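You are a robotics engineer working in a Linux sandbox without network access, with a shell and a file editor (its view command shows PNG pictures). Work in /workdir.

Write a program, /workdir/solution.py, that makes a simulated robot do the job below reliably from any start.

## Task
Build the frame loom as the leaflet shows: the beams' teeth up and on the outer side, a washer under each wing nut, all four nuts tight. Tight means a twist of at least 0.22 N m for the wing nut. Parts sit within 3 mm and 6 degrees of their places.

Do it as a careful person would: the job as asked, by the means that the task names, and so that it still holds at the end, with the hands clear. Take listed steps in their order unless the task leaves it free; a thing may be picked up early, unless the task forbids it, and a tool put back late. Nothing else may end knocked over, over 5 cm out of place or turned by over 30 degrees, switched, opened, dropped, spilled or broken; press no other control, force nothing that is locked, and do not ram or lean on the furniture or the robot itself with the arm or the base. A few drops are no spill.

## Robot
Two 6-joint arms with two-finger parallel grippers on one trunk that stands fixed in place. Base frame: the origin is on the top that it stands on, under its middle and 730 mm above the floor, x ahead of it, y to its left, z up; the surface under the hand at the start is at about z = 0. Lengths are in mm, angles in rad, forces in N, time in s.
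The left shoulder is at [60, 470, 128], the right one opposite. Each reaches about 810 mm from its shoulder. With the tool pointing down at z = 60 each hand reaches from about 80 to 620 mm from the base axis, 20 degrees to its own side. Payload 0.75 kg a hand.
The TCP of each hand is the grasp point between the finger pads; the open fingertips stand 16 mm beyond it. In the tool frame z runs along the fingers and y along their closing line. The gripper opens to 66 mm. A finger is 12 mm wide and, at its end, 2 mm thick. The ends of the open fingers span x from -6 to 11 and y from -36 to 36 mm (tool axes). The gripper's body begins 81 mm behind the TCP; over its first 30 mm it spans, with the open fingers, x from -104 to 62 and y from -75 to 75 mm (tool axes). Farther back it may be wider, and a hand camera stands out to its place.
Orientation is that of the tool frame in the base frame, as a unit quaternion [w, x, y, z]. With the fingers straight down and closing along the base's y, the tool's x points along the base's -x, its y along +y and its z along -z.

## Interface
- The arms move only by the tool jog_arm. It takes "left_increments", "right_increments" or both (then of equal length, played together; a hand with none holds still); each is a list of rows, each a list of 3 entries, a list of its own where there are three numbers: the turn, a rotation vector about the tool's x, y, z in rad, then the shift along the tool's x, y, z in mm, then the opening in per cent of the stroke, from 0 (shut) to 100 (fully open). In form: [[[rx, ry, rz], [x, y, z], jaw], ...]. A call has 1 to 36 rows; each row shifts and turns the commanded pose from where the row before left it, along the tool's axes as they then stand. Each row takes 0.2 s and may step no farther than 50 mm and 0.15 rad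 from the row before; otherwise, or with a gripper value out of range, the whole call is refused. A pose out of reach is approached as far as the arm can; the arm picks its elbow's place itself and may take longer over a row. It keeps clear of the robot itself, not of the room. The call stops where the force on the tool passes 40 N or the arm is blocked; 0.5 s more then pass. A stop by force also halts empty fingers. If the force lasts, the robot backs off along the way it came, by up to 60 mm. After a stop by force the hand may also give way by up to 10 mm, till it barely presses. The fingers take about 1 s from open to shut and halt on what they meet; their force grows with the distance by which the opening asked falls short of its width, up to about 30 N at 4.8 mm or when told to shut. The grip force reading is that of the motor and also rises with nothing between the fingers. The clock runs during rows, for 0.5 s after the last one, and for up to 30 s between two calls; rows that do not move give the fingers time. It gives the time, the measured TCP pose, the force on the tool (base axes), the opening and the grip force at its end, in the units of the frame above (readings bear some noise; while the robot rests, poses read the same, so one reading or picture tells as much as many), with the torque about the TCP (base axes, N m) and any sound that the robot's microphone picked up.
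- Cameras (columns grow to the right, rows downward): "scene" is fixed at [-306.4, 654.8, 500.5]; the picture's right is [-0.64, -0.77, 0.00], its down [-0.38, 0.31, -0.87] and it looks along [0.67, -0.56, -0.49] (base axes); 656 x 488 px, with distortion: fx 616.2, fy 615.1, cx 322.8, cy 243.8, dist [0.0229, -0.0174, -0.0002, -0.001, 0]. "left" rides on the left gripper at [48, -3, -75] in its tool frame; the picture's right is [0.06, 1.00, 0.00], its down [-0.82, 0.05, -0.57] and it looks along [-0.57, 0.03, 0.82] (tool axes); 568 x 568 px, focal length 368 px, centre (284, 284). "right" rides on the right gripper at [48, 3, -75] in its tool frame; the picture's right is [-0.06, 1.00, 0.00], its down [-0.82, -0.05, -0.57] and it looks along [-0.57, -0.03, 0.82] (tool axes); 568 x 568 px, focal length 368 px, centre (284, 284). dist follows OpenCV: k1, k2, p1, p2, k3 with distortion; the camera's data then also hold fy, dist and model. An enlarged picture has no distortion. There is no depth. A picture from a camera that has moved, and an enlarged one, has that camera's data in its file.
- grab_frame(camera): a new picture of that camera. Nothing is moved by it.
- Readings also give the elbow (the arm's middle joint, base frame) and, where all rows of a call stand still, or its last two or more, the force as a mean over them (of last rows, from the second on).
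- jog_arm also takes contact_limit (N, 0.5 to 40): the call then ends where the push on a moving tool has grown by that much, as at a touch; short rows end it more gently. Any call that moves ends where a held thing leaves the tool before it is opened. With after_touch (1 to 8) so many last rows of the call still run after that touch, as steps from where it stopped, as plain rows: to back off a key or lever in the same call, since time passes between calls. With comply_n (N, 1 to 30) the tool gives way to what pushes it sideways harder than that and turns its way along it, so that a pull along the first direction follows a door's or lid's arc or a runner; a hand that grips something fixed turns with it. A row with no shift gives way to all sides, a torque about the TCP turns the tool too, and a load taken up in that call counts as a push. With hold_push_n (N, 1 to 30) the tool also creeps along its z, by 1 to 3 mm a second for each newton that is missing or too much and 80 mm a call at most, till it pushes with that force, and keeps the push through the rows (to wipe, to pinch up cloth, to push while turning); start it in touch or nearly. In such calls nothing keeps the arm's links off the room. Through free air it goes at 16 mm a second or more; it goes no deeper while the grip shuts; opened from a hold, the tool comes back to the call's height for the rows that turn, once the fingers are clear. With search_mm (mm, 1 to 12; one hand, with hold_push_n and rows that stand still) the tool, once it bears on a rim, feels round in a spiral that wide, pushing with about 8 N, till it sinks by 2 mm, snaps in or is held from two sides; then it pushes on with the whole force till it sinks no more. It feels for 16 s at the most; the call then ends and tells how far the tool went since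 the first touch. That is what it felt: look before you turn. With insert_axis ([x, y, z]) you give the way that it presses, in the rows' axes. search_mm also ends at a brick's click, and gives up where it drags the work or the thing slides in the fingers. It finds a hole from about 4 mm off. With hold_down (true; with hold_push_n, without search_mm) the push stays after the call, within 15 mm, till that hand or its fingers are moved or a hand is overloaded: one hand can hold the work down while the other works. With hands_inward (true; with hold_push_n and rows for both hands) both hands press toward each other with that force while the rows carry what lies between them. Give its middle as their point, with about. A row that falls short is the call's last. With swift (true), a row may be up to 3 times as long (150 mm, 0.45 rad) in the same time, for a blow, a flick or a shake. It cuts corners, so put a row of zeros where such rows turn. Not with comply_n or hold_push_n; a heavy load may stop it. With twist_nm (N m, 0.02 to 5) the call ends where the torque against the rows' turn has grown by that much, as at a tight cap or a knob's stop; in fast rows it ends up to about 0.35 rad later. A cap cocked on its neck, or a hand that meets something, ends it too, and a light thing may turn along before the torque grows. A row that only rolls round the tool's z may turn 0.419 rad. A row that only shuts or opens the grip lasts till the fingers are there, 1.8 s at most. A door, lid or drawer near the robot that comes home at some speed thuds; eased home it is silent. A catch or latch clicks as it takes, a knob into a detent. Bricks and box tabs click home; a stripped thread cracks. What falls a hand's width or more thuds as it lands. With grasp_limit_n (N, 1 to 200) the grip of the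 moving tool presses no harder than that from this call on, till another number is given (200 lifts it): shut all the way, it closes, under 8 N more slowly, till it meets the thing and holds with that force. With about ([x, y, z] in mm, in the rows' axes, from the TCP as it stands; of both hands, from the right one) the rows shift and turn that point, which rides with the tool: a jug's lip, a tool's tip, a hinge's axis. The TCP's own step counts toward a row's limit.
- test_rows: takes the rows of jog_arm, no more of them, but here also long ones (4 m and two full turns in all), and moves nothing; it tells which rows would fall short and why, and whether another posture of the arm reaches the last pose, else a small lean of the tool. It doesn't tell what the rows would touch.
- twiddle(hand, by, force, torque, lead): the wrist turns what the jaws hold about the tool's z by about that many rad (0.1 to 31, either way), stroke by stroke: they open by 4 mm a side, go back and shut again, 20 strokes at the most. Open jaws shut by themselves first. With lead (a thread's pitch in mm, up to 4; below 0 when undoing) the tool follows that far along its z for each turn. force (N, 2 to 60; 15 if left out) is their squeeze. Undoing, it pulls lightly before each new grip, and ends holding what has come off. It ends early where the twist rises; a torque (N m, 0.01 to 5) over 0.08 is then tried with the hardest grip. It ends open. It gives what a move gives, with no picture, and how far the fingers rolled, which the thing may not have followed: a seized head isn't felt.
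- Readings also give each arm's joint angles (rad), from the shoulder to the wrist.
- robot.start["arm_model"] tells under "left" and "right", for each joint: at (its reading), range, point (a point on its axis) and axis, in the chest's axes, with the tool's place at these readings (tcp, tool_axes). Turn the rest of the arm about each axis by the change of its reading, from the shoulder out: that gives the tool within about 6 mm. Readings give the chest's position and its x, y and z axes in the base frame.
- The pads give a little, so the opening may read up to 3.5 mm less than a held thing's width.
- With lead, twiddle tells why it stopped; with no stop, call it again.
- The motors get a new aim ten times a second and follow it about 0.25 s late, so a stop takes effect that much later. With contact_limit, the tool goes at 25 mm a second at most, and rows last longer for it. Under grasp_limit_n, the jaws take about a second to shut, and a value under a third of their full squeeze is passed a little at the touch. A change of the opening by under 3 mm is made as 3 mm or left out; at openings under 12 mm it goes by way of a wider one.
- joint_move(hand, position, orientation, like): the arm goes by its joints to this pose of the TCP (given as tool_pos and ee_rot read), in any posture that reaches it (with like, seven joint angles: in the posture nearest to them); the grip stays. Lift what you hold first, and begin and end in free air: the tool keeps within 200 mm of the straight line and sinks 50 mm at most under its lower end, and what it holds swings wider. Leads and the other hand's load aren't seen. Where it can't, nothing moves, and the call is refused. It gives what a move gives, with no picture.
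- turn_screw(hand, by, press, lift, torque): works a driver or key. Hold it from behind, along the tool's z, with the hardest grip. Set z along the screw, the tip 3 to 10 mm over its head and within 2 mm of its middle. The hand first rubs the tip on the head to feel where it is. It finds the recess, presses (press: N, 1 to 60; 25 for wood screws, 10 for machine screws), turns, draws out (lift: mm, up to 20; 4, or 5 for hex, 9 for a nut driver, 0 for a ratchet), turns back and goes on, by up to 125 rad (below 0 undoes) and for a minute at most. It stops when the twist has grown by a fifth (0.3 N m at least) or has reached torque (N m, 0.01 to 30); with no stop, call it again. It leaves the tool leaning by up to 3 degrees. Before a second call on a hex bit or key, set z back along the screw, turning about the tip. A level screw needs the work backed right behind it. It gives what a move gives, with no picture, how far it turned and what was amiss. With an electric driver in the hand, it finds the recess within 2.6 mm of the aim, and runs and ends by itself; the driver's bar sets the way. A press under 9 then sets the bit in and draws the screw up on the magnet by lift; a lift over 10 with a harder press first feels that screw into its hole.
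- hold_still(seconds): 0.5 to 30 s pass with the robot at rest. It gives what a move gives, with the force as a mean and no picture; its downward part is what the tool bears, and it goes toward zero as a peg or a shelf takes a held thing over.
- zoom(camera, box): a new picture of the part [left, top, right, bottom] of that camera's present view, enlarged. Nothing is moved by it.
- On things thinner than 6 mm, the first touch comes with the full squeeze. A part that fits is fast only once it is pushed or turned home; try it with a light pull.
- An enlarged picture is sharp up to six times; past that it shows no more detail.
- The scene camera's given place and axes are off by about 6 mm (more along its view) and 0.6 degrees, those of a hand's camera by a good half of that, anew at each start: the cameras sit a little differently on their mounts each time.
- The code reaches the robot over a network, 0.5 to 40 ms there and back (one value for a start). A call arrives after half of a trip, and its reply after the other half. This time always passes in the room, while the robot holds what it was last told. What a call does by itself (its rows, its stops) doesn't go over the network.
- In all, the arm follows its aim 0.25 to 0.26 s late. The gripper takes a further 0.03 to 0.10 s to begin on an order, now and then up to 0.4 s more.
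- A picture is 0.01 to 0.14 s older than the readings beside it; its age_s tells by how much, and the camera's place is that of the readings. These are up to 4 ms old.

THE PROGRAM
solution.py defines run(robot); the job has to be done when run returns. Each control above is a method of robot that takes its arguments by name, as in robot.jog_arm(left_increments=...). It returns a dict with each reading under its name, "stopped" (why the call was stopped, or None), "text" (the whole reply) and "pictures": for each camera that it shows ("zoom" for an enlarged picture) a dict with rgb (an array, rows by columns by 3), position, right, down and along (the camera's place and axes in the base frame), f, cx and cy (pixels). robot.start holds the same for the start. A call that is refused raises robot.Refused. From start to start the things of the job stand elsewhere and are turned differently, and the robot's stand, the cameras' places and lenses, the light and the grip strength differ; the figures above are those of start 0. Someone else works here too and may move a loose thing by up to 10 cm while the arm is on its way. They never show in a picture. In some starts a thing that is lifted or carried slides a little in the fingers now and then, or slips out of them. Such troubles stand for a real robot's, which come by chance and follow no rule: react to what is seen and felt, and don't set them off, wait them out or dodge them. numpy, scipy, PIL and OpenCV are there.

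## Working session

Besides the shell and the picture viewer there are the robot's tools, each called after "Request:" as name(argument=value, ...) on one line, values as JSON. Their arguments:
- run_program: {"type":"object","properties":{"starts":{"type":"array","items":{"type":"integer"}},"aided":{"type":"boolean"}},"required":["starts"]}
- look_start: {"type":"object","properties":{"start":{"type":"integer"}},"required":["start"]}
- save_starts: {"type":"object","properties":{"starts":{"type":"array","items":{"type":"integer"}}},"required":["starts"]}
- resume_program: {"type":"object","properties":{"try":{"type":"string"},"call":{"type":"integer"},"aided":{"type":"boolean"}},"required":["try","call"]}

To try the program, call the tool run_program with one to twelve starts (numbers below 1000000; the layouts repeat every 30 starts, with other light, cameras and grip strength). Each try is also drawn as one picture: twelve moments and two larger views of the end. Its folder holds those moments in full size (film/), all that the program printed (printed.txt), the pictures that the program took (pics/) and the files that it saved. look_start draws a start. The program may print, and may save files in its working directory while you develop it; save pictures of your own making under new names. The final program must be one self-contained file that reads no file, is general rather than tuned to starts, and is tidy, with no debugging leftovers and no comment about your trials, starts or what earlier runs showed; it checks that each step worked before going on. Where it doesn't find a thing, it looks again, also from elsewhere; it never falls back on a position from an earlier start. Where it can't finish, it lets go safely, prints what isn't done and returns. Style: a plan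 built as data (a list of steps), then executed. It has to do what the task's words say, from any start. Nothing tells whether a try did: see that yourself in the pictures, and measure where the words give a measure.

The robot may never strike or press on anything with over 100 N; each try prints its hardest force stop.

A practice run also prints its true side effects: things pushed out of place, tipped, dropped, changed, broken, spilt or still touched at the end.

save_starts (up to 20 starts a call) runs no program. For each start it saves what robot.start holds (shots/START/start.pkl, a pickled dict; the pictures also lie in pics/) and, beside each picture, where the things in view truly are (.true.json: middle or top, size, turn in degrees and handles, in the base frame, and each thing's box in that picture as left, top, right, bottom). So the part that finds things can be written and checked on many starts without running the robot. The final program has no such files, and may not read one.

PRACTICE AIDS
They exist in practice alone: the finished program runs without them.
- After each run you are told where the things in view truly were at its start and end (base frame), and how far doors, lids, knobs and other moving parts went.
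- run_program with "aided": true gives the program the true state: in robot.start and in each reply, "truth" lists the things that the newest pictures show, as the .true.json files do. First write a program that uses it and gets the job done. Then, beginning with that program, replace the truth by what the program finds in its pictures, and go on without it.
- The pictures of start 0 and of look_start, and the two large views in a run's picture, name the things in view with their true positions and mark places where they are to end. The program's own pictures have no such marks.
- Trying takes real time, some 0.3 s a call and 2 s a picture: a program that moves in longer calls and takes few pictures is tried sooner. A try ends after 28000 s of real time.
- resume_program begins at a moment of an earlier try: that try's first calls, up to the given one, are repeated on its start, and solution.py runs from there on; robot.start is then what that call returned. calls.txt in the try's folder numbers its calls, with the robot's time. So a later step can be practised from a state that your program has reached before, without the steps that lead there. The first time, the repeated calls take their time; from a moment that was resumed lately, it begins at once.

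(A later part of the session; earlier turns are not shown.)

```bash
cd /workdir; ls; wc -l src/*.py; cat dev/full.py dev/base.py; ls runs | tail -5
```

```text
dev
pics
runs
shots
solution.py
src
start0
tmp
tools
   91 src/10_geometry.py
  124 src/20_shapes.py
  165 src/25_parts.py
  245 src/30_vision.py
  289 src/40_arm.py
  250 src/50_bench.py
  440 src/60_hands.py
  361 src/70_loom.py
   51 src/80_plan.py
 2016 total
exec(open('/workdir/dev/base.py').read())
RESUME=None
def run(robot):
    robot=SPY[0]=Spy(robot)
    if RESUME: job=load(Loom,robot,RESUME)
    else:
        job=Loom(robot);job.done=0;attempt(job,'survey',job.survey,[]);job.near=np.sign(job.frame.T[1,0]);save(job,'0')
        note('missing',[k.name for k in KINDS if job.missing(k)])
    steps=plan(job)
    for i,st in enumerate(steps):
        if i<job.done: continue
        note('STEP',st[0])
        if not attempt(job,*st): print('FAILED',st[0]);break
        job.done=i+1;save(job,str(i+1))
    attempt(job,'free',job.recover,[]);attempt(job,'retire',job.retire,[])
import sys,os,pickle,time,glob,json
for _f in sorted(glob.glob('/workdir/src/[1-8]*.py')): exec(compile(open(_f).read(),_f,'exec'))
np.set_printoptions(precision=2,suppress=True,linewidth=160)
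def draw(v,s,T,im=None,col=(0,255,0),k=1):
    im=cv2.resize(v.rgb,None,fx=k,fy=k,interpolation=cv2.INTER_CUBIC) if im is None else im
    eye=apply(inv(T),v.T[:3,3]);X,o,m=s.outline(eye);X=X[m];m=~s.hides(eye,X+.2*o[m],s.owner[m][:,None]!=np.arange(len(s.stuffs)),-.1);at,d=v.pixels(apply(T,X[m]))
    for u in np.round((at[d>5]+.5)*k-.5).astype(int):
        if 0<=u[0]<im.shape[1] and 0<=u[1]<im.shape[0]: im[u[1],u[0]]=col
    return im
def sheet(ims,cols,f,size=None):
    from PIL import Image
    ims=[cv2.resize(i,(size,size),interpolation=cv2.INTER_AREA) if size else i for i in ims]
    while len(ims)%cols: ims.append(0*ims[0])
    Image.fromarray(np.vstack([np.hstack(ims[i:i+cols]) for i in range(0,len(ims),cols)])).save(f,quality=90)
def loadviews(run,tag,arm):
    out=[]
    for d in pickle.load(open(f'/workdir/runs/{run}/views.pkl','rb')):
        if d['tag']==tag and d['side']==arm.side:
            v=View(dict(rgb=cv2.imdecode(d['rgb'],1),f=d['f'],cx=d['c'][0]+.5,cy=d['c'][1]+.5),arm.grey);v.q=d['q'];v.opening=d['opening'];out.append(arm.place(v))
    return out
class Spy:
    """counts calls so that a state can be saved for resume_program"""
    def __init__(s,r): s.r=r;s.n=0;s.start=r.start;s.Refused=r.Refused;s.last=r.start;s.truth=[]
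    def __getattr__(s,k):
        if k.startswith('__'): raise AttributeError(k)
        f=getattr(s.r,k)
        def g(*a,**o):
            s.n+=1;x=f(*a,**o)
            if 'clock' in x: s.last=x
            s.reply=x;s.truth=x.get('truth',s.truth)
            return x
        return g
SPY=[None];LOGF=[None]
def fmt(x):
    if isinstance(x,np.ndarray) and x.shape==(4,4): return '(%.1f %.1f %.1f|%.1f %.1f %.1f)'%(*x[:3,3],*deg(rot_log(x[:3,:3])))
    if isinstance(x,np.ndarray): return '['+' '.join('%.2f'%v for v in x.ravel())+']'
    if isinstance(x,(float,np.floating)): return '%.2f'%x
    if isinstance(x,Thing): return x.kind.name
    return str(x)
def note(what,*a):
    n=SPY[0].n if SPY[0] else 0
    if a and isinstance(a[0],View):
        v,t,f=a[:3];os.makedirs('fits',exist_ok=True)
        im=draw(v,t.shape,t.T,col=(255,0,0));cv2.imwrite(f'fits/{n:04d}.jpg',draw(v,t.shape,f.T,im)[...,::-1])
        a=(t,'share',f.share,int(f.count),gap(t.T,f.T)*[1,1,1,57.3,57.3,57.3],*a[3:])
    with open('log.txt','a') as o: print(n,'t%.0f'%(SPY[0].last['clock'] if SPY[0] else 0),what,*map(fmt,a),file=o)
ALLK=KINDS+[LEAFLET,STAND]
def save(job,name):
    th=job.things;A=list(job.arms)
    ref=lambda x:None if x is None else ('arm',A.index(x)) if x in A else ('thing',th.index(x))
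    d=dict(n=SPY[0].n,things=[(ALLK.index(t.kind),ref(t.parent),{k:v for k,v in vars(t).items() if k not in('kind','shape','parent','tried')}) for t in th],
      arms=[({k:v for k,v in vars(a).items() if k not in('robot','held')},ref(a.held)) for a in A],
      sights=[(ref(s.arm),ref(s.thing),s.q,s.seen,s.weight) for s in job.sights if s.thing is None or s.thing in th],
      job={k:v for k,v in vars(job).items() if k not in('things','sights','left','right','arms','robot')})
    pickle.dump(d,open(f'state_{name}.pkl','wb'));note('SAVED',name,'cpu %.0f rss %.0f'%(time.process_time(),__import__('resource').getrusage(0).ru_maxrss/1e3))
def load(cls,robot,f):
    d=pickle.load(open(f,'rb'));job=cls.__new__(cls);job.robot=robot;robot.n=d['n'];vars(job).update(d['job'])
    A=job.left,job.right=job.arms=tuple(Arm.__new__(Arm) for _ in range(2));th=job.things=[Thing(ALLK[k],np.eye(4)) for k,_,_ in d['things']]
    de=lambda r:None if r is None else (A if r[0]=='arm' else th)[r[1]]
    for t,(_,p,v) in zip(th,d['things']): vars(t).update(v);t.parent=de(p)
    for a,(v,h) in zip(A,d['arms']): vars(a).update(v);a.held=de(h);a.robot=robot
    job.sights=[]
    for a,t,q,seen,w in d['sights']:
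        s=Sight.__new__(Sight);s.arm,s.thing,s.q,s.seen,s.weight=de(a),de(t),q,seen,w;job.sights.append(s)
    return job
021_start24
022_start11
022_start12
022_start15
022_start16
```

```bash
cd /workdir; cat src/10_*.py src/20_*.py src/25_*.py
```

```text
"""Builds the frame loom: beams, washers, wing nuts, lease stick, heddle blocks, heddle bar."""
from collections import Counter
from functools import lru_cache
from itertools import islice, product

import cv2
import numpy as np

cv2.setNumThreads(1)
rad, deg, norm = np.radians, np.degrees, np.linalg.norm
EX, EY, EZ = np.eye(3)


# ---------------------------------------------------------------- rigid motions

def rot(vector):
    return cv2.Rodrigues(np.asarray(vector, float))[0]


def rot_log(R):
    sine = np.array([R[2, 1] - R[1, 2], R[0, 2] - R[2, 0], R[1, 0] - R[0, 1]]) / 2
    angle = np.arctan2(norm(sine), (np.trace(R) - 1) / 2)
    if angle > 3:
        return cv2.Rodrigues(np.ascontiguousarray(R))[0].ravel()
    return sine * (angle / norm(sine) if angle > 1e-9 else 1)


def rot_x(a):
    c, s = np.cos(a), np.sin(a)
    return np.array([[1, 0, 0], [0, c, -s], [0, s, c]])


def rot_y(a):
    c, s = np.cos(a), np.sin(a)
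    return np.array([[c, 0, s], [0, 1, 0], [-s, 0, c]])


def rot_z(a):
    c, s = np.cos(a), np.sin(a)
    return np.array([[c, -s, 0], [s, c, 0], [0, 0, 1]])


def pose(R=None, p=(0, 0, 0)):
    T = np.eye(4)
    if R is not None:
        T[:3, :3] = R
    T[:3, 3] = p
    return T


def shift(x=0.0, y=0.0, z=0.0):
    return pose(None, (x, y, z))


def flat(x, y, yaw, z=0.0):
    return pose(rot_z(yaw), (x, y, z))


def inv(T):
    return pose(T[:3, :3].T, -T[:3, :3].T @ T[:3, 3])


def apply(T, points):
    return np.asarray(points, float) @ T[:3, :3].T + T[:3, 3]


def nudge(T, step):
    """T shifted by step[:3] and turned about its own origin by step[3:], along the outer axes."""
    return pose(rot(step[3:]) @ T[:3, :3], T[:3, 3] + step[:3])


def gap(A, B):
    """The step for which nudge(A, step) is B."""
    return np.concatenate([B[:3, 3] - A[:3, 3], rot_log(B[:3, :3] @ A[:3, :3].T)])


def unit(v):
    v = np.asarray(v, float)
    return v / np.maximum(norm(v, axis=-1, keepdims=True), 1e-12)


def wrap(a):
    return (a + np.pi) % (2 * np.pi) - np.pi


def yaw_of(T):
    return np.arctan2(T[1, 0], T[0, 0])


def dot(a, b):
    return (a * b).sum(-1)


# ---------------------------------------------------------------- shapes

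WOOD, STEEL, BRASS, BEAM, TOOTH, RED, BLUE, CAP, HOLE, DARK, SLATE, PAPER, SHINY, BORE = range(14)
EDGE, SIDE, RIM = range(3)


def rectangle(x0, x1, y0, y1, z):
    return np.array([[x0, y0, z], [x1, y0, z], [x1, y1, z], [x0, y1, z]], float)


class Shape:
    """A part made of convex solids, with its edges sampled into points."""

    def __init__(self, step):
        self.step, self.rows, self.solids, self.corners, self.stuffs = step, [], [], [], []

    def add(self, X, along, n1, n2, radius, stuff, kind, length):
        extra = np.tile([radius, stuff, kind, length, len(self.solids)], (len(X), 1))
        self.rows.append(np.hstack([*np.broadcast_arrays(X, along, n1, n2), extra]))

    def line(self, a, b, n1, n2, radius, stuff, kind):
        n = max(1, int(round(norm(b - a) / self.step)))
        X = a + np.outer((np.arange(n) + 0.5) / n, b - a)
        self.add(X, unit(b - a), n1, n2, radius, stuff, kind, norm(b - a) / n)

    def loft(self, low, high, stuff, bevel=0.0, edges=True):
        """The solid between two polygons with equally many corners."""
        corners, n = np.vstack([low, high]), len(low)
        faces = [[i, (i + 1) % n, n + (i + 1) % n, n + i] for i in range(n)] + [range(n), range(n, 2 * n)]
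        middles = np.array([corners[f].mean(0) for f in faces])
        normals = unit([np.cross(corners[f], np.roll(corners[f], -1, 0)).sum(0) for f in faces])
        normals *= np.sign(dot(normals, middles - corners.mean(0)))[:, None]
        for i in range(n * edges):
            j = (i + 1) % n
            for a, b, f, g in ((i, j, i, n), (n + i, n + j, i, n + 1), (j, n + j, i, j)):
                inward = -bevel * (normals[f] + normals[g]) / (1 + normals[f] @ normals[g])
                trim = bevel * unit(corners[b] - corners[a]) / 2
                self.line(corners[a] + inward + trim, corners[b] + inward - trim,
                          normals[f], normals[g], bevel, stuff, EDGE)
        self.solids.append(np.c_[normals, dot(normals, middles)])
        self.corners.append(corners)
        self.stuffs.append(stuff)

    def box(self, x, y, length, width, z0, z1, stuff, bevel=0.0):
        span = x - length / 2, x + length / 2, y - width / 2, y + width / 2
        self.loft(rectangle(*span, z0), rectangle(*span, z1), stuff, bevel)

    def plate(self, outline, thickness, stuff, bevel=0.0):
        """An outline in x and z, given a thickness in y."""
        low, high = (np.insert(np.array(outline, float), 1, s * thickness / 2, axis=1) for s in (-1, 1))
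        self.loft(low, high, stuff, bevel)

    def ring(self, x, y, r, z, up, stuff, kind, bevel=0.0):
        n = max(24, int(2 * np.pi * r / self.step))
        a = np.arange(n) * 2 * np.pi / n
        out = np.c_[np.cos(a), np.sin(a), 0 * a]
        self.add(out * r + [x, y, z], np.cross(EZ, out), -out if kind == RIM else out,
                 up * EZ, bevel, stuff, kind, 2 * np.pi * r / n)

    def post(self, x, y, r, z0, z1, stuff, bevel=0.0, loose=False):
        for side in (1, -1):
            self.line(np.array([x, y, z0 + bevel]), np.array([x, y, z1 - bevel]), side * EX, EX, r, stuff, SIDE)
        self.ring(x, y, r - bevel, z1 - bevel, 1, stuff, EDGE, bevel)
        if loose:
            self.ring(x, y, r - bevel, z0 + bevel, -1, stuff, EDGE, bevel)
        a = np.arange(12) * np.pi / 6
        low = np.c_[x + r * np.cos(a), y + r * np.sin(a), 0 * a + z0]
        self.loft(low, low + (z1 - z0) * EZ, stuff, edges=False)

    def hole(self, x, y, r, z0, z1, stuff=HOLE):
        self.ring(x, y, r, z0, -1, stuff, RIM)
        self.ring(x, y, r, z1, 1, stuff, RIM)

    def done(self):
        rows = np.vstack(self.rows)
        self.X, self.t, self.n1, self.n2 = (rows[:, i:i + 3] for i in (0, 3, 6, 9))
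        self.radius, self.length = rows[:, 12], rows[:, 15]
        self.stuff, self.kind, self.owner = (rows[:, i].astype(int) for i in (13, 14, 16))
        self.owner[self.kind == RIM] = -1
        self.lot = (np.arange(len(rows)) * 0.6180339887) % 1
        self.planes = np.zeros((len(self.solids), max(map(len, self.solids)), 4)) + [0, 0, 0, 1e3]
        for i, planes in enumerate(self.solids):
            self.planes[i, :len(planes)] = planes
        self.middles = np.array([c.mean(0) for c in self.corners])
        self.spans = np.array([norm(c - c.mean(0), axis=1).max() for c in self.corners])
        self.tips = np.vstack(self.corners)
        self.middle = (self.tips.min(0) + self.tips.max(0)) / 2
        self.size = norm(self.tips - self.middle, axis=1).max()
        self.skin = np.vstack([self.tips, self.X[(self.kind != RIM) & (self.lot < self.length / 4)]])
        return self

    def outline(self, eye, chosen=slice(None)):
        """Points on the contour as seen from eye, their outward directions, and which of them show."""
        X, t, n1, n2, kind = (a[chosen] for a in (self.X, self.t, self.n1, self.n2, self.kind))
        view = unit(eye - X)
        f1, f2 = dot(n1, view), dot(n2, view)
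        out = unit(np.cross(t, view))
        outward = np.where((kind == RIM)[:, None], n1, n1 + n2)
        out *= np.where(kind == SIDE, dot(n1, n2), np.sign(dot(out, outward)))[:, None]
        shows = np.where(kind == EDGE, f1 * f2 < 0, (kind == SIDE) | (f2 > 0.25))
        return X + out * self.radius[chosen, None], out, shows

    def hides(self, eye, points, solids=True, margin=0.0):
        """Which of the points lie behind or within the solids chosen for each, seen from eye."""
        ray, off = points - eye, self.middles - eye
        i, k = np.nonzero(solids & (dot(off, off) - (unit(ray) @ off.T) ** 2 < (self.spans + 2 * margin) ** 2))
        planes = self.planes[k]
        room = planes[..., 3] + margin - planes[..., :3] @ eye
        speed = dot(planes[..., :3], ray[i, None])
        meet = room / np.where(speed == 0, 1e-12, speed)
        enter = np.where(speed < 0, meet, 0).max(1, initial=0)
        leave = np.where(speed >= 0, meet, 1).min(1, initial=1)
        hidden = np.zeros(len(points), bool)
        hidden[i[leave - enter > 1e-4]] = True
        return hidden

    def distance(self, points, most):
        """About how near the nearest of the points comes to this shape, up to most."""
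        points = points[((points > self.tips.min(0) - most) & (points < self.tips.max(0) + most)).all(1)]
        i, k = np.nonzero(norm(points[:, None] - self.middles, axis=2) < self.spans + most)
        planes = self.planes[k]
        return (dot(planes[..., :3], points[i, None]) - planes[..., 3]).max(1).min(initial=most)


# ---------------------------------------------------------------- the loom's parts and the hand

RAIL, BEAM_TOP, BOLT_TOP, PEG_TOP = 20.0, 36.0, 45.0, 34.0
BOLTS = [(x, y) for x in (-130, 130) for y in (-85, 85)]
TIP = np.array([3.15, 0, 16.0])
PAD = shift(3.15, 0, 13.0)
FINGER = [(16, -1.95, 8.25, 0, 1.7), (-10, -9.1, 13.7, 2.05, 12.7), (-36, -20, 22, 4, 25), (-76, -26, 26, 7, 28)]


def frame_shape():
    s = Shape(1.0)
    for y in (-85, 85):
        s.box(0, y, 300, 28, 2, RAIL, WOOD, 1.2)
        for x in (-130, 130):
            s.post(x, y, 2.85, RAIL, BOLT_TOP, STEEL, 0.9)
        for x in (-60, 2, 48):
            s.post(x, y, 2.85, RAIL, PEG_TOP, BRASS, 0.9)
    for x in (-95, 95):
        s.box(x, 0, 28, 150, 2, 14, WOOD, 1.2)
    return s.done()


def slat_shape(width, length, height, stuff, teeth=()):
    s = Shape(1.0)
    s.box(0, 0, width, length, 0, height, stuff, 0.5)
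    for y in (-85, 85):
        s.hole(0, y, 3.4, 0, height)
    for y in teeth:
        s.box(11, y, 8, 5.8, height, 23, TOOTH, 0.9)
    return s.done()


def bar_shape():
    s = Shape(1.0)
    s.box(0, 0, 16, 196, 4, 20, WOOD, 0.6)
    for y in (-104.5, 104.5):
        s.box(0, y, 24, 13, 0, 24, CAP, 1.0)
    return s.done()


def block_shape():
    s = Shape(0.5)
    s.box(0, 0, 64, 20, 0, 8.9, BLUE, 0.5)
    s.box(0, 0, 32, 20, 7, 24, BLUE, 0.5)
    for side in (-1, 1):
        s.plate([(side * x, z) for x, z in ((8.6, 22), (16, 22), (16, 40), (10.45, 40), (8.6, 37))], 20, BLUE, 0.5)
        s.hole(side * 23, 0, 3.45, 0, 8.9)
    return s.done()


def nut_shape():
    s = Shape(0.25)
    s.post(0, 0, 7, 0, 9, BRASS, 0.7, loose=True)
    s.hole(0, 0, 3.35, 0, 9, BORE)
    wing = (6.4, 2.6), (12, 4.3), (17.5, 11.3), (16.45, 16.5), (14.6, 18), (10.2, 17.85), (5.6, 8.9)
    for side in (-1, 1):
        s.plate([(side * x, z) for x, z in wing], 3.0, BRASS, 0.3)
    return s.done()


def washer_shape():
    s = Shape(0.25)
    s.post(0, 0, 8.97, 0, 1.6, SHINY, 0.1, loose=True)
    s.hole(0, 0, 3.33, 0, 1.6)
    return s.done()


@lru_cache(100)
def hand_shape(opening, body=True, step=2.0):
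    s = Shape(step)
    for side in (-1, 1):
        cuts = [rectangle(x0, x1, side * (opening / 2 + y0), side * (opening / 2 + y1), z)
                for z, x0, x1, y0, y1 in FINGER]
        for low, high in zip(cuts, cuts[1:]):
            s.loft(low, high, DARK)
    if body:
        s.box(0, 0, 64, 150, -200, -76, DARK)
        s.box(53, 0, 22, 16, -94, -66, DARK)
        s.box(-67, 0, 74, 52, -140, -83, DARK)
    s.done()
    s.lot[s.X[:, 2] < -4] = np.inf
    return s


def board_shape():
    s = Shape(1.0)
    s.box(0, 0, 130, 170, 0, 8, SLATE, 0.8)
    s.loft(rectangle(-34.5, -29.5, -80, 80, 8), rectangle(-34.5, -29.5, -80, 80, 16), SLATE, edges=False)
    return s.done()


def leaflet_shape():
    s = Shape(2.0)
    s.plate([(0, 3.5), (2, 2.5), (153, 263), (151, 264)], 420, PAPER)
    return s.done()


def stand_shape():
    """The robot's trunk and the feet of its arms."""
    s = Shape(2.0)
    s.post(0, 0, 55, 0, 110, DARK)
    s.loft(rectangle(-35, 20, -25, 25, 100), rectangle(-215, -160, -25, 25, 600), DARK)
    for y in (-470, 470):
        s.post(60, y, 112, 0, 25, DARK)
        s.post(60, y, 75, 0, 150, DARK)
    return s.done()


MOUNTING, TURNING, MOVING = range(3)


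class Grip:
    """What a grip is good for; its point, closing direction and width; where on the pads the point is to lie."""

    def __init__(self, use, point, axis, width, pad=PAD):
        self.use, self.point, self.axis, self.width, self.pad = use, np.array(point, float), axis, width, pad


def slat_grips(height, width):
    return [Grip(MOVING if y else MOUNTING, (0, y, height), EX, width) for y in (0, -45, 45)]


class Kind:
    """A sort of thing: how many there are, the stuffs it is known by, its grips, and its rests as (tilt, roll)."""

    def __init__(self, name, count, shape, stuffs, period, grips=(), rests=((0, 0),)):
        self.name, self.count, self.shape, self.stuffs, self.period = name, count, shape, stuffs, rad(period)
        self.grips = grips
        self.rests = [grounded(shape, pose(rot_x(rad(tilt)) @ rot_z(rad(roll))) @ shift(*-shape.middle))
                      for tilt, roll in rests]

    def spread(self, T):
        return spread_of(10, 1, 5 if self is NUT else 1, 0.01 if self is WASHER else 10)


def lowest(shape, T):
    return apply(T, shape.tips)[:, 2].min()


def grounded(shape, T):
    return shift(z=-lowest(shape, T)) @ T


FRAME = Kind('frame', 1, frame_shape(), [WOOD, BRASS], 360, [Grip(MOVING, (-15, y, 11), EY, 28) for y in (-85, 85)])
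WARP_BEAM = Kind('warp beam', 2, slat_shape(30, 210, 16, BEAM, range(-54, 55, 9)), [BEAM], 360, slat_grips(6.5, 30))
STICK = Kind('lease stick', 1, slat_shape(20, 200, 9, RED), [RED], 180, slat_grips(4.3, 20))
BAR = Kind('heddle bar', 1, bar_shape(), [WOOD, CAP], 180, slat_grips(10, 16))
BLOCK = Kind('heddle block', 2, block_shape(), [BLUE], 360,
             [Grip(MOUNTING, (0, 0, 15), EY, 20), Grip(TURNING, (0, 0, 27), EX, 32), Grip(MOVING, (0, 0, 20), EZ, 40)],
             [(0, 0), (90, 0)])
NUT = Kind('wing nut', 4, nut_shape(), [BRASS], 360,
           [Grip(MOUNTING, (0, 0, 4.7), EY, 14, shift(0.6, 0, 13)), Grip(TURNING, (0, 0, 12), EX, 35),
            Grip(MOVING, (0, 0, 5.5), EZ, 11)]
           + [Grip(TURNING, (13 * side, 0, 13), unit([0.84 * side, 0, -0.54]), 10) for side in (-1, 1)],
           [(0, 0), (90, 0), (90, 18.6), (90, -18.6), (121, 0)])
WASHER = Kind('washer', 4, washer_shape(), [SHINY], 1,
              [Grip(MOUNTING, (0, 0, 0.8), rot_z(rad(yaw))[:, 0], 18) for yaw in range(0, 180, 30)])
BOARD = Kind('parts board', 1, board_shape(), [SLATE], 180)
LEAFLET = Kind('leaflet', 1, leaflet_shape(), [PAPER], 360)
STAND = Kind('stand', 1, stand_shape(), [DARK], 360)
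KINDS = [FRAME, BOARD, WARP_BEAM, STICK, BAR, BLOCK, NUT, WASHER]
# ridges that a washer overhangs on both sides: their distance from the middle, half length and height
RIDGES = {BOARD: (32, 80, 16), BLOCK: (13.2, 10, 40)}
```

```bash
cd /workdir; cat src/30_*.py src/40_*.py
```

```text
# ---------------------------------------------------------------- pictures

# hue (degrees), saturation and log brightness, all against the table's grey
ANY = (-9, 9)
COLOURS = {WOOD: ((-68, -46), (0.26, 0.72), ANY), BRASS: ((-100, -58), (0.62, 9), ANY),
           BEAM: ((-45, -22), (0.30, 0.9), ANY), RED: ((-20, 0), (0.40, 9), ANY),
           BLUE: ((118, 168), (0.13, 9), ANY), CAP: ((-50, -22), (0.22, 0.6), (-9, -0.2)),
           STEEL: (None, (-9, 0.22), (-0.45, 9)), TOOTH: (None, (-9, 0.27), (-0.35, 9)),
           DARK: (None, (-9, 0.3), (-9, -0.5)), SLATE: (None, (-9, 0.12), (-9, -0.3)),
           PAPER: (None, (-9, 0.22), (0.1, 9)), SHINY: (None, (-9, 0.22), ANY),
           HOLE: (None, ANY, ANY), BORE: (None, ANY, ANY)}
HUED = np.array([COLOURS[stuff][0] is not None for stuff in range(len(COLOURS))])


def within(x, span, soft):
    return np.clip(np.minimum(x - span[0], span[1] - x) / soft + 0.5, 0, 1)


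def like(colours, stuff):
    hue, saturation, light = colours
    hues, saturations, lights = COLOURS[stuff]
    score = within(saturation, saturations, 0.1) * within(light, lights, 0.2)
    return score if hues is None else score * within(hue, hues, 6)


class View:
    """A picture, the pose T of its camera, and the pixels that the fingers block."""

    def __init__(self, picture, grey):
        self.rgb, self.T = picture['rgb'], None
        self.f, self.c = float(picture['f']), np.array([picture['cx'], picture['cy']]) - 0.5
        self.size = np.array(self.rgb.shape[1::-1])
        self.cache, self.blocked = {}, np.zeros(self.rgb.shape[:2], bool)
        self.grey = self.table_grey(grey)

    def table_grey(self, usual):
        L = np.log(cv2.resize(self.rgb, None, fx=0.125, fy=0.125, interpolation=cv2.INTER_AREA) + 6.0).reshape(-1, 3)
        if usual is None:
            return np.median(L[(np.ptp(L, axis=1) < 0.25) & (L.mean(1) > np.log(70))], 0)
        light = (L - usual).mean(1)
        plain = light[(np.ptp(L - usual, axis=1) < 0.045) & (abs(light - 0.05) < 0.33)]
        return usual + np.median(np.r_[plain, np.zeros(len(L) // 25)])

    def smooth(self, sigma):
        if sigma not in self.cache:
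            self.cache[sigma] = cv2.GaussianBlur(self.rgb.astype(np.float32), (0, 0), sigma)
        return self.cache[sigma]

    def pixels(self, points):
        local = (points - self.T[:3, 3]) @ self.T[:3, :3]
        return local[..., :2] / np.maximum(local[..., 2:], 1.0) * self.f + self.c, local[..., 2]

    def ground(self, pixels, z):
        """Where the rays of these pixels meet the level z."""
        xy = (np.asarray(pixels, float) - self.c) / self.f
        rays = np.concatenate([xy, np.ones_like(xy[..., :1])], -1) @ self.T[:3, :3].T
        return self.T[:3, 3] + rays * (z - self.T[2, 3]) / np.minimum(rays[..., 2:], -0.02)

    def colours(self, rgb):
        L = np.log(rgb + 6) - self.grey.astype(np.float32)
        u, v = L[..., 0] - L[..., 1], L[..., 2] - L[..., 1]
        return deg(np.arctan2(v, u)), np.hypot(u, v), L.mean(-1)

    def likeness(self, stuff):
        if 'colours' not in self.cache:
            self.cache['colours'] = self.colours(self.smooth(1.2))
        if ('like', stuff) not in self.cache:
            score = like(self.cache['colours'], stuff)
            if stuff == SHINY:
                width = int(12 * self.f / self.T[2, 3]) | 1
                rise = cv2.morphologyEx(self.cache['colours'][2], cv2.MORPH_TOPHAT, np.ones((width, width)))
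                score *= within(rise, (0.2, 9), 0.15) * within(self.cache['colours'][2], (-0.6, 9), 0.2)
            self.cache['like', stuff] = score.astype(np.float32)
        return self.cache['like', stuff]

    def scale(self, point):
        """Pixels to the millimetre at this point."""
        return self.f / max(20.0, self.pixels(point)[1])

    def cover(self, shape, T, mm):
        """The pixels that the shape covers, with a rim."""
        width = int(2 * mm * self.scale(apply(T, shape.middle))) | 1
        return cv2.dilate((self.paint(shape, T) >= 0).astype(np.uint8), np.ones((width, width))) > 0

    def paint(self, shape, T, project=None, size=None):
        """A picture of the shape's stuffs, with -1 beside it."""
        canvas = np.full((self.size if size is None else size)[::-1], -1, np.int16)
        for i in np.argsort(-norm(apply(T, shape.middles) - self.T[:3, 3], axis=1)):
            at, depth = (project or self.pixels)(apply(T, shape.corners[i]))
            if depth.min() > 1:
                hull = cv2.convexHull((np.clip(at, -3e4, 3e4) * 8).round().astype(np.int32))
                cv2.fillConvexPoly(canvas, hull, int(shape.stuffs[i]), shift=3)
        return canvas


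def find_edges(view, shape, T, reach, blockers, spacing=4.0):
    """Looks along the normals of the shape's contour for the edges in the picture."""
    eye = apply(inv(T), view.T[:3, 3])
    X, out, shows = shape.outline(eye)
    W = apply(T, X)
    at, depth = view.pixels(W)
    along = view.pixels(W + 0.1 * shape.t @ T[:3, :3].T)[0] - at
    dense = np.where(shape.kind == EDGE, 1.0, 2.0)
    k = np.nonzero(shows & (depth > 15) & (at > 3).all(1) & (at < view.size - 4).all(1)
                   & (shape.lot < norm(along, axis=1) * 10 * shape.length * dense / spacing))[0]
    k = k[~view.blocked[at[k, 1].round().astype(int), at[k, 0].round().astype(int)]]
    beside, others = X[k] + 0.3 * out[k], shape.owner[k, None] != np.arange(len(shape.stuffs))
    alike = others & (shape.stuff[k, None] == shape.stuffs)
    k = k[~shape.hides(eye, beside, others, -0.1) & ~shape.hides(eye, 2 * beside - eye, alike, -0.1)]
    for other, place in blockers:
        k = k[~other.hides(apply(inv(place), view.T[:3, 3]), apply(inv(place), W[k] + 0.5 * EZ))]
    if len(k) == 0:
        return None
    W, at, stuff, along = W[k], at[k], shape.stuff[k], unit(along[k])
    normal = along[:, ::-1] * [1, -1]
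    normal *= np.sign(dot(normal, view.pixels(W + 0.1 * out[k] @ T[:3, :3].T)[0] - at))[:, None]
    pitch = 1.0 if reach < 16 else 2.0
    n = int(np.ceil(reach / pitch)) + 3
    steps = np.arange(-n, n + 1) * pitch
    line = at[:, None] + steps[None, :, None] * normal[:, None]
    profile = sum(cv2.remap(view.smooth(0.7 * pitch), (line + s * along[:, None]).astype(np.float32), None,
                            cv2.INTER_LINEAR, borderMode=cv2.BORDER_REPLICATE) for s in (-1.3, 0, 1.3)) / 3
    colours = view.colours(profile)
    change = (profile[:, 2:] - profile[:, :-2]) / np.exp(view.grey).astype(np.float32)
    light = change.mean(-1)
    slope = np.sqrt(dot(change, change) - 2.6 * light ** 2)
    inside = np.zeros(profile.shape[:2])
    for s in np.unique(stuff):
        inside[stuff == s] = like([c[stuff == s] for c in colours], s)
    strength = slope[:, 2:-2]
    peak = (strength >= slope[:, 1:-3]) & (strength > slope[:, 3:-1])
    score = peak * strength ** 2 / (strength ** 2 + 0.07 ** 2) * np.maximum(inside[:, 1:-5], inside[:, :-6])
    score *= 1 - 0.9 * HUED[stuff, None] * np.minimum(inside[:, 5:-1], inside[:, 6:])
    score *= (stuff != HOLE)[:, None] | (light[:, 2:-2] < 0)
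    best = (score * (0.3 + strength) * np.exp(-(steps[3:-3] / reach) ** 2)).argmax(1)
    rows = np.arange(len(k))
    a, b, c = (slope[rows, best + j] for j in (1, 2, 3))
    offset = steps[best + 3] + pitch * np.clip(0.5 * (a - c) / np.minimum(a - 2 * b + c, -1e-9), -0.5, 0.5)
    weight = np.where(score[rows, best] > 0.2, score[rows, best], 0)
    return dict(k=k, X=X[k], normal=normal, found=at + offset[:, None] * normal, weight=weight, view=view,
                leeway=np.maximum(1.5, 0.3 * view.f / depth[k]))


def misses(edges, T):
    """Pixel misses along the normals, and their slopes against a nudge of T."""
    view, normal = edges['view'], edges['normal']
    W = apply(T, edges['X'])
    at, depth = view.pixels(W)
    slope = np.c_[normal, -dot(normal, at - view.c) / view.f] * (view.f / depth)[:, None] @ view.T[:3, :3].T
    return dot(edges['found'] - at, normal), np.hstack([slope, np.cross(W - T[:3, 3], slope)])


class Fit:
    """The pose near guess (covariance: spread) at which the shape's contour lies on the pictures' edges."""

    def __init__(self, shape, guess, spread, views, mm, blockers=()):
        self.T, self.covariance, self.share, self.count = guess, spread, 0.0, 0
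        prior = np.linalg.inv(spread)
        scale = max(view.scale(apply(guess, shape.middle)) for view in views)
        first, last = np.clip(mm * scale, 5, 80), max(3.0, 0.5 * scale)
        for reach in np.r_[np.geomspace(first, last, 2 + int(2 * np.log(max(1, first / last)))), last]:
            self.edges = [e for e in (find_edges(view, shape, self.T, reach, blockers) for view in views) if e]
            if not self.edges:
                return
            weight, leeway = (np.concatenate([e[key] for e in self.edges]) for key in ('weight', 'leeway'))
            for soft in reach * np.array([0.6, 0.4, 0.25, 0.18]):
                miss, J = map(np.concatenate, zip(*[misses(e, self.T) for e in self.edges]))
                w = weight / (1 + (miss / np.maximum(soft, leeway / 2)) ** 2) ** 2 / max(1.0, 0.3 * reach) ** 2
                H = J.T * w @ J + prior
                self.T = nudge(self.T, np.linalg.solve(H, J.T * w @ miss + prior @ gap(self.T, guess)))
        good = (weight > 0) & (abs(miss) < leeway)
        self.covariance, self.share, self.count = np.linalg.inv(H), good.mean(), good.sum()


def best_fit(shape, guesses, spread, view, mm, blockers=()):
    return max((Fit(shape, T, spread, [view], mm, blockers) for T in guesses), key=lambda f: f.share * f.count)


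def spread_of(across, up, tilt, turn):
    """A pose's covariance from millimetres and degrees."""
    return np.diag(np.r_[across, across, up, rad([tilt, tilt, turn])] ** 2)


def spread_about(T, centre, mm, degrees):
    """The covariance of T if it swings about centre."""
    A = np.eye(6)
    A[:3, 3:] = np.cross(np.eye(3), T[:3, 3] - centre).T
    return A @ spread_of(mm, mm, degrees, degrees) @ A.T


def patches(view, kind, free, level):
    """The middles of the patches of the kind's colour, largest first, with their share of its size."""
    mask = ((view.likeness(kind.stuffs[0]) > 0.5) & free).astype(np.uint8)
    mask = cv2.morphologyEx(mask, cv2.MORPH_CLOSE, np.ones((5, 5)))
    _, _, stats, middles = cv2.connectedComponentsWithStats(mask)
    sides = np.sort(np.ptp(kind.shape.tips, axis=0))
    found = []
    for area, middle in zip(stats[1:, 4], middles[1:]):
        point = view.ground(middle, level + kind.shape.middle[2])
        share = area / view.scale(point) ** 2 / (sides[1] * sides[2])
        if 0.1 < share < 2.5 and area > 25 and norm(point - view.T[:3, 3]) < 650:
            found.append((share, point))
    return sorted(found, key=lambda patch: -patch[0])


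def match(view, kind, centre, free, level):
    """The likeliest poses near centre, by laying the kind's outline on its colours."""
    half, play, grain = 56, 36, kind.shape.size / 40
    steps = np.arange(-half - play, half + play) * grain
    plane = np.stack(np.meshgrid(centre[0] + steps, centre[1] + steps, centre[2]), -1)[:, :, 0]
    at = view.pixels(plane)[0].astype(np.float32)
    layers = {stuff: cv2.remap((view.likeness(stuff) - 0.4) * free, at, None, cv2.INTER_LINEAR)
              for stuff in kind.stuffs}

    def project(points):
        pixels, depth = view.pixels(points)
        return (view.ground(pixels, centre[2]) - centre)[:, :2] / grain + half, depth

    peaks = []
    for rest in kind.rests:
        ring = []
        for yaw in np.arange(0, kind.period, rad(5 if kind.shape.size > 50 else 15)):
            T = flat(centre[0], centre[1], yaw, level) @ rest
            stencil = view.paint(kind.shape, T, project, (2 * half, 2 * half))
            score = sum(cv2.matchTemplate(layer, (stencil == stuff).astype(np.float32), cv2.TM_CCORR)
                        for stuff, layer in layers.items())
            _, best, _, (i, j) = cv2.minMaxLoc(score)
            ring.append((best, shift((i - play) * grain, (j - play) * grain) @ T))
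        peaks += [peak for i, peak in enumerate(ring)
                  if peak[0] >= max(ring[i - 1][0], ring[(i + 1) % len(ring)][0])]
    peaks.sort(key=lambda peak: -peak[0])
    return [T for score, T in peaks[:3 + len(kind.rests)] if score > 0.85 * peaks[0][0] > 0]


def filling(view, kind, T, free):
    """How much of the thing shows in the picture, and how much of that has the right colour."""
    painted = view.paint(kind.shape, T)
    whole = view.paint(kind.shape, T, lambda points: (view.pixels(points)[0] / 4 + 200, view.pixels(points)[1]),
                       (540, 540))
    shows = (painted == kind.stuffs[0]) & free
    if not shows.any():
        return 0.0, 0.0
    return shows.sum() / max(shows.sum(), 16 * (whole == kind.stuffs[0]).sum()), view.likeness(kind.stuffs[0])[shows].mean()


# ---------------------------------------------------------------- arms

LIMITS = np.array([[-2.5, -1.6, 0.5, -1.9, 0.12, -3.0], [2.5, 1.2, 3.0, 1.9, 2.15, 3.0]])
LINKS = [(0, 0, 0), (0, 0, 0), (59.55, 0, 300), (0, 0, 200), (0, 0, 100), (0, 0, 199.8)]
UPPER, FORE, HAND = np.hypot(59.55, 300), 300.0, 199.8
STROKE = 66.0
# how far off the base, the joint zeros, the camera mount and the sag of three joints may be
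DOUBTS = np.r_[6, 6, 3, 0.012, 0.012, 0.02, rad([2, 2, 2, 4, 3, 4]), 4, 4, 4, [0.006] * 3, [0.01] * 3]


class Stopped(Exception):
    """A move ended before its last row."""


def chain(q):
    """The joints' poses, from the shoulder; the last one is the tool's."""
    R, p, joints = np.eye(3), np.zeros(3), []
    for angle, link, turn in zip(q, LINKS, (rot_z, rot_y, rot_y, rot_z, rot_y, rot_z)):
        p = p + R @ link
        R = R @ turn(angle)
        joints.append(pose(R, p))
    return joints


def forward(q):
    return chain(q)[-1]


def sagging(q):
    """How the joints give under the arm's weight, for each of the three sag figures."""
    fore = np.sin(q[1] + q[2])
    return np.eye(6)[:, [1, 2, 4]] * [(np.sin(q[1] + 0.2) + fore) / 2, fore, np.sin(q[1] + q[2] + q[4])]


def backward(T):
    """The joint angles for a pose of the tool; beyond reach the elbow is straight."""
    x, y, z = T[:3, 3] - HAND * T[:3, 2]
    cosine = np.clip((x * x + y * y + z * z - UPPER ** 2 - FORE ** 2) / (2 * UPPER * FORE), -1, 1)
    bend, kink = np.arccos(cosine), np.arctan2(LINKS[2][0], LINKS[2][2])
    waist = np.arctan2(y, x)
    lean = np.arctan2(np.hypot(x, y), z) - np.arctan2(FORE * np.sin(bend), UPPER + FORE * cosine) - kink
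    M = (rot_z(waist) @ rot_y(lean + bend + kink)).T @ T[:3, :3]
    return np.array([waist, lean, bend + kink, np.arctan2(M[1, 2], M[0, 2]),
                     np.arccos(np.clip(M[2, 2], -1, 1)), np.arctan2(M[2, 1], -M[2, 0])])


def from_quaternion(wxyz):
    w, v = wxyz[0], np.array(wxyz[1:])
    return rot(unit(v) * 2 * np.arctan2(norm(v), w))


def camera_pose(picture):
    u, _, v = np.linalg.svd(np.array([picture['right'], picture['down'], picture['along']]).T)
    return pose(u @ v, picture['position'])


def turning(axes, centres, point):
    return np.c_[np.cross(axes, point - centres), axes].T


def between(A, B, pace, turn=0.12):
    """Poses along the straight way from A to B."""
    step = gap(A, B)
    n = int(max(1, np.ceil(norm(step[:3]) / pace), np.ceil(norm(step[3:]) / turn)))
    return [nudge(A, step * i / n) for i in range(1, n + 1)]


def joint_steps(a, b, pace):
    """Joint angles from a to b, so that the tool moves by about pace at a time."""
    n = int(max(norm(forward(a)[:3, 3] - forward(b)[:3, 3]) / pace, abs(b - a).max() * 280 / pace)) + 1
    return [a + (b - a) * i / n for i in range(1, n + 1)]


class Arm:
    """Moves one arm. Poses are true ones, as far as the calibration in self.errors tells."""

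    def __init__(self, robot, side):
        self.robot, self.side = robot, side
        start = robot.start
        self.shoulder = shift(*np.add(start['arm_model'][side]['point'][1], start['chest position']))
        hand = 1 if side == 'left' else -1
        self.given_mount = pose(rot_z(rad(90 - 3.43 * hand)) @ rot_x(rad(-35.07)), (48, -2.88 * hand, -74.7))
        self.errors, self.calibrated, self.skews, self.grey = np.zeros(len(DOUBTS)), False, [], None
        self.lens = {key: start['pictures'][side][key] for key in ('f', 'cx')}
        self.note(start)
        self.aim, self.bias, self.way = self.q.copy(), np.zeros(6), np.zeros(6)
        self.jaw, self.held, self.width = STROKE, None, 0.0

    def note(self, reply):
        self.read = pose(from_quaternion(reply[self.side + '_ee_rot']), reply[self.side + '_tool_pos'])
        self.q = self.joints_of(self.read)
        self.opening, self.twist = reply[self.side + '_opening'], -self.read[:3, 2] @ reply[self.side + '_torque']

    def joints_of(self, read):
        return backward(inv(self.shoulder) @ read)

    @property
    def base(self):
        return nudge(self.shoulder, self.errors[:6])

    @property
    def mount(self):
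        return nudge(self.given_mount, self.errors[12:18])

    @property
    def T(self):
        return self.tool_at(self.q)

    def offsets(self, q):
        return self.errors[6:12] + sagging(q) @ self.errors[18:]

    def tool_at(self, q):
        return self.base @ forward(q + self.offsets(q))

    def slopes(self, q, point):
        """How each joint shifts and turns what is at this point."""
        joints = self.base @ np.array(chain(q + self.offsets(q)))
        return turning(joints[range(6), :3, [2, 1, 1, 2, 1, 2]], joints[:, :3, 3], point)

    def solve(self, T, slack=0.0):
        """The joint readings at which the tool truly stands at T, or None; they may be cut short by slack."""
        true = backward(inv(self.base) @ T)
        q = true - self.offsets(true - self.offsets(true))
        q[5] = self.q[5] + wrap(q[5] - self.q[5]) if abs(q[5]) > 3 else q[5]
        return np.clip(q, *LIMITS) if (abs(np.clip(q, *LIMITS) - q) <= slack).all() else None

    @staticmethod
    def friction(q):
        """How far each joint trails its aim while it moves."""
        load = (np.sin(q[1] + 0.2) + np.sin(q[1] + q[2])) / 2
        return rad([0.2, 0.15 + 0.5 * load, 0.33, 0.08, 0.05, 0.25])

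    def send(self, aims, jaws, **options):
        """Plays one row for each of the aims, which are joint angles."""
        last, rows = forward(self.aim), []
        for aim, jaw in zip(aims, jaws):
            T = forward(aim)
            for part in between(last, T, 49, 0.148):
                step = inv(last) @ part
                rows.append([rot_log(step[:3, :3]).tolist(), step[:3, 3].tolist(), 100 * jaw / STROKE])
                last = part
        self.aim, self.jaw = aims[-1], jaws[-1]
        self.play(rows, **options)

    def play(self, rows, **options):
        for i in range(0, len(rows), 36):
            reply = self.robot.jog_arm(**{self.side + '_increments': rows[i:i + 36]}, **options)
            self.note(reply)
            if reply['stopped']:
                self.aim, self.way = self.q.copy(), np.zeros(6)
                raise Stopped(reply['stopped'])

    def follow(self, path, jaw=None, learn=True):
        """Runs through joint angles, leading each joint by its friction."""
        before = self.q
        heading, aims = np.zeros(6), []
        for q, last in zip(path, [before] + path[:-1]):
            heading = np.clip(heading + (q - last) / rad(0.06), -1, 1)
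            aims.append(q + self.bias + heading * self.friction(q))
        self.way = heading
        self.send(aims, [self.jaw if jaw is None else jaw] * len(aims))
        if learn:
            moved = np.clip((self.q - before) / rad(0.1), -1, 1) if len(path) == 1 else heading
            band = self.friction(self.q)
            lag = self.aim - self.q
            self.bias = np.where(abs(moved) == 1, lag - moved * band,
                                 np.clip(self.bias, lag - 0.7 * band, lag + 0.7 * band))

    def line(self, T, pace=30.0, jaw=None, learn=True):
        path = [self.solve(P, 0.05) for P in between(self.T, T, pace)]
        if any(q is None for q in path):
            raise Stopped('the way leads out of reach')
        self.follow(path, jaw, learn)

    def creep(self, T, point, pace=4.0):
        """A short, exact step of the tool's point: the wrist makes up for big joints that would have to turn back."""
        weights = np.array([1, 1, 0.5, 25, 25, 80])
        miss = gap(self.T @ shift(*point), T @ shift(*point))
        slopes = self.slopes(self.q, apply(self.T, point))
        free, sinking = np.ones(6, bool), np.linalg.solve(slopes, np.eye(6)[2] * miss[2])
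        for _ in range(4):
            step = np.linalg.lstsq(slopes * free * weights[:, None], miss * weights, rcond=None)[0] * free
            free[:3] &= ((step * self.way >= 0) | (step * sinking > rad(0.15) ** 2))[:3]
        way = np.where(abs(step) > rad(0.02), np.sign(step), self.way)
        wound = self.aim + (way - self.way) * self.friction(self.q)
        self.way, n = way, int(norm(miss[:3]) / pace) + 1
        self.send([wound + step * min(i, n) / n for i in range(1, n + 3)], [self.jaw] * (n + 2))
        note('  creep', miss * [1, 1, 1, 57.3, 57.3, 57.3], '->', gap(self.T @ shift(*point), T @ shift(*point)) * [1, 1, 1, 57.3, 57.3, 57.3], 'lag', deg(self.aim - self.q), way.astype(int))

    def swing(self, q, pace=40.0, jaw=None):
        """Goes to the joint angles q with all joints turning evenly."""
        self.follow(joint_steps(self.q, q, pace), jaw)

    def settle(self):
        """Takes the lead off the joints, which would else sink slowly on."""
        self.way = np.zeros(6)
        self.send([np.r_[(self.q + self.bias)[:5], self.aim[5]]], [self.jaw])

    def trim(self, T):
        """Eases the hand toward T, but for its roll, where it works in one place for long."""
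        q = self.solve(T)
        if q is not None and norm(apply(T, 16 * EZ) - apply(self.T, 16 * EZ)) > 1:
            self.send([self.aim + 0.6 * (q - self.q) * (np.arange(6) < 5)], [self.jaw])

    def roll(self, angle, pace=0.4, **options):
        """Turns the last joint alone."""
        n = int(abs(angle) / pace) + 1
        self.aim = self.aim + angle * np.eye(6)[5]
        self.play([[[0, 0, angle / n], [0, 0, 0], 100 * self.jaw / STROKE]] * n, **options)

    def rest(self):
        self.send([self.aim], [self.jaw])

    def grip(self, jaw, **options):
        self.send([self.aim], [jaw], **options)

    def look(self, points=None, rim=0.0):
        """A picture from the hand's camera, enlarged round the points if there are any."""
        if points is None:
            picture = self.robot.grab_frame(camera=self.side)['pictures'][self.side]
        else:
            local = apply(inv(self.T @ self.mount), points)
            at = local[:, :2] / np.maximum(local[:, 2:], 1) * self.lens['f'] + self.lens['cx']
            at = np.clip(at, 0, 2 * self.lens['cx'])
            half = np.ptp(at, axis=0).max() / 2 + 8 + rim * self.lens['f'] / max(60, local[:, 2].mean())
            half = np.clip(half, 50, self.lens['cx'])
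            middle = np.clip((at.min(0) + at.max(0)) / 2, half, 2 * self.lens['cx'] - half)
            box = np.r_[middle - half, middle + half].round().astype(int).tolist()
            picture = self.robot.zoom(camera=self.side, box=box)['pictures']['zoom']
        read = camera_pose(picture) @ inv(self.given_mount)
        self.skews.append(read[:3, 3] - self.read[:3, 3])
        view = View(picture, self.grey)
        view.q, view.opening = self.joints_of(shift(*-np.median(self.skews, 0)) @ read), self.opening
        self.grey = view.grey if self.grey is None else self.grey
        return self.place(view)

    def place(self, view):
        """Gives the view its camera's pose by the present calibration, and masks the fingers."""
        view.tool = self.tool_at(view.q)
        view.T = view.tool @ self.mount
        fingers = view.paint(hand_shape(round(view.opening), False), view.tool) >= 0
        width = int((1.2 if self.calibrated else 7) * view.f / 100) * 2 + 1
        view.blocked = cv2.dilate(fingers.astype(np.uint8), np.ones((width, width))) > 0
        return view


class Sight:
    """A thing's pose as a hand's camera saw it; the thing None stands for that hand's fingertips."""

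    def __init__(self, arm, view, thing, T, covariance):
        self.arm, self.q, self.thing, self.seen = arm, view.q, thing, inv(view.T) @ T
        self.weight = np.linalg.inv(np.linalg.cholesky(covariance))

    def miss(self):
        """The weighted miss, and its slopes against the arm's errors."""
        arm = self.arm
        tool = arm.tool_at(self.q) if self.thing else np.eye(4)
        camera = tool @ arm.mount
        seen, target = (camera @ self.seen, self.thing.T) if self.thing else (camera @ self.seen @ PAD, PAD)
        at = seen[:3, 3]
        swing = arm.slopes(self.q, at) * bool(self.thing)
        slopes = np.c_[np.c_[np.eye(6, 3), turning(np.eye(3), arm.base[:3, 3], at)] * bool(self.thing), swing,
                       np.eye(6, 3) @ tool[:3, :3], turning(tool[:3, :3].T, camera[:3, 3], at), swing @ sagging(self.q)]
        return self.weight @ gap(target, seen), self.weight @ slopes * DOUBTS


def calibrate(sights):
    """Fits the arms' errors, and the places of the things, to all the sights."""
    arms = list(dict.fromkeys(sight.arm for sight in sights))
    things = list(dict.fromkeys(sight.thing for sight in sights if sight.thing))
    n, slide = len(DOUBTS), np.eye(6)[:, [0, 1, 5]] * [50, 50, 0.2]
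    for turn in range(6):
        miss, J = np.zeros((len(sights), 6)), np.zeros((len(sights), 6, n * len(arms) + 3 * len(things)))
        for i, sight in enumerate(sights):
            miss[i], J[i, :, n * arms.index(sight.arm):][:, :n] = sight.miss()
            if sight.thing:
                J[i, :, n * len(arms) + 3 * things.index(sight.thing):][:, :3] = -sight.weight @ slide
        J, sizes = J.reshape(miss.size, -1), norm(miss, axis=1)
        trust = 1 / (1 + (turn > 1) * (sizes / max(6, 2.5 * np.median(sizes))) ** 4)
        x = np.concatenate([arm.errors / DOUBTS for arm in arms] + [np.zeros(3 * len(things))])
        weighted = J.T * np.repeat(trust, 6)
        step = -np.linalg.solve(weighted @ J + np.eye(len(x)), weighted @ miss.ravel() + x)
        for arm, change in zip(arms, step[:n * len(arms)].reshape(-1, n)):
            arm.errors = arm.errors + change * DOUBTS
        for thing, change in zip(things, step[n * len(arms):].reshape(-1, 3)):
            thing.local = nudge(thing.local, slide @ change)
    return sizes
```

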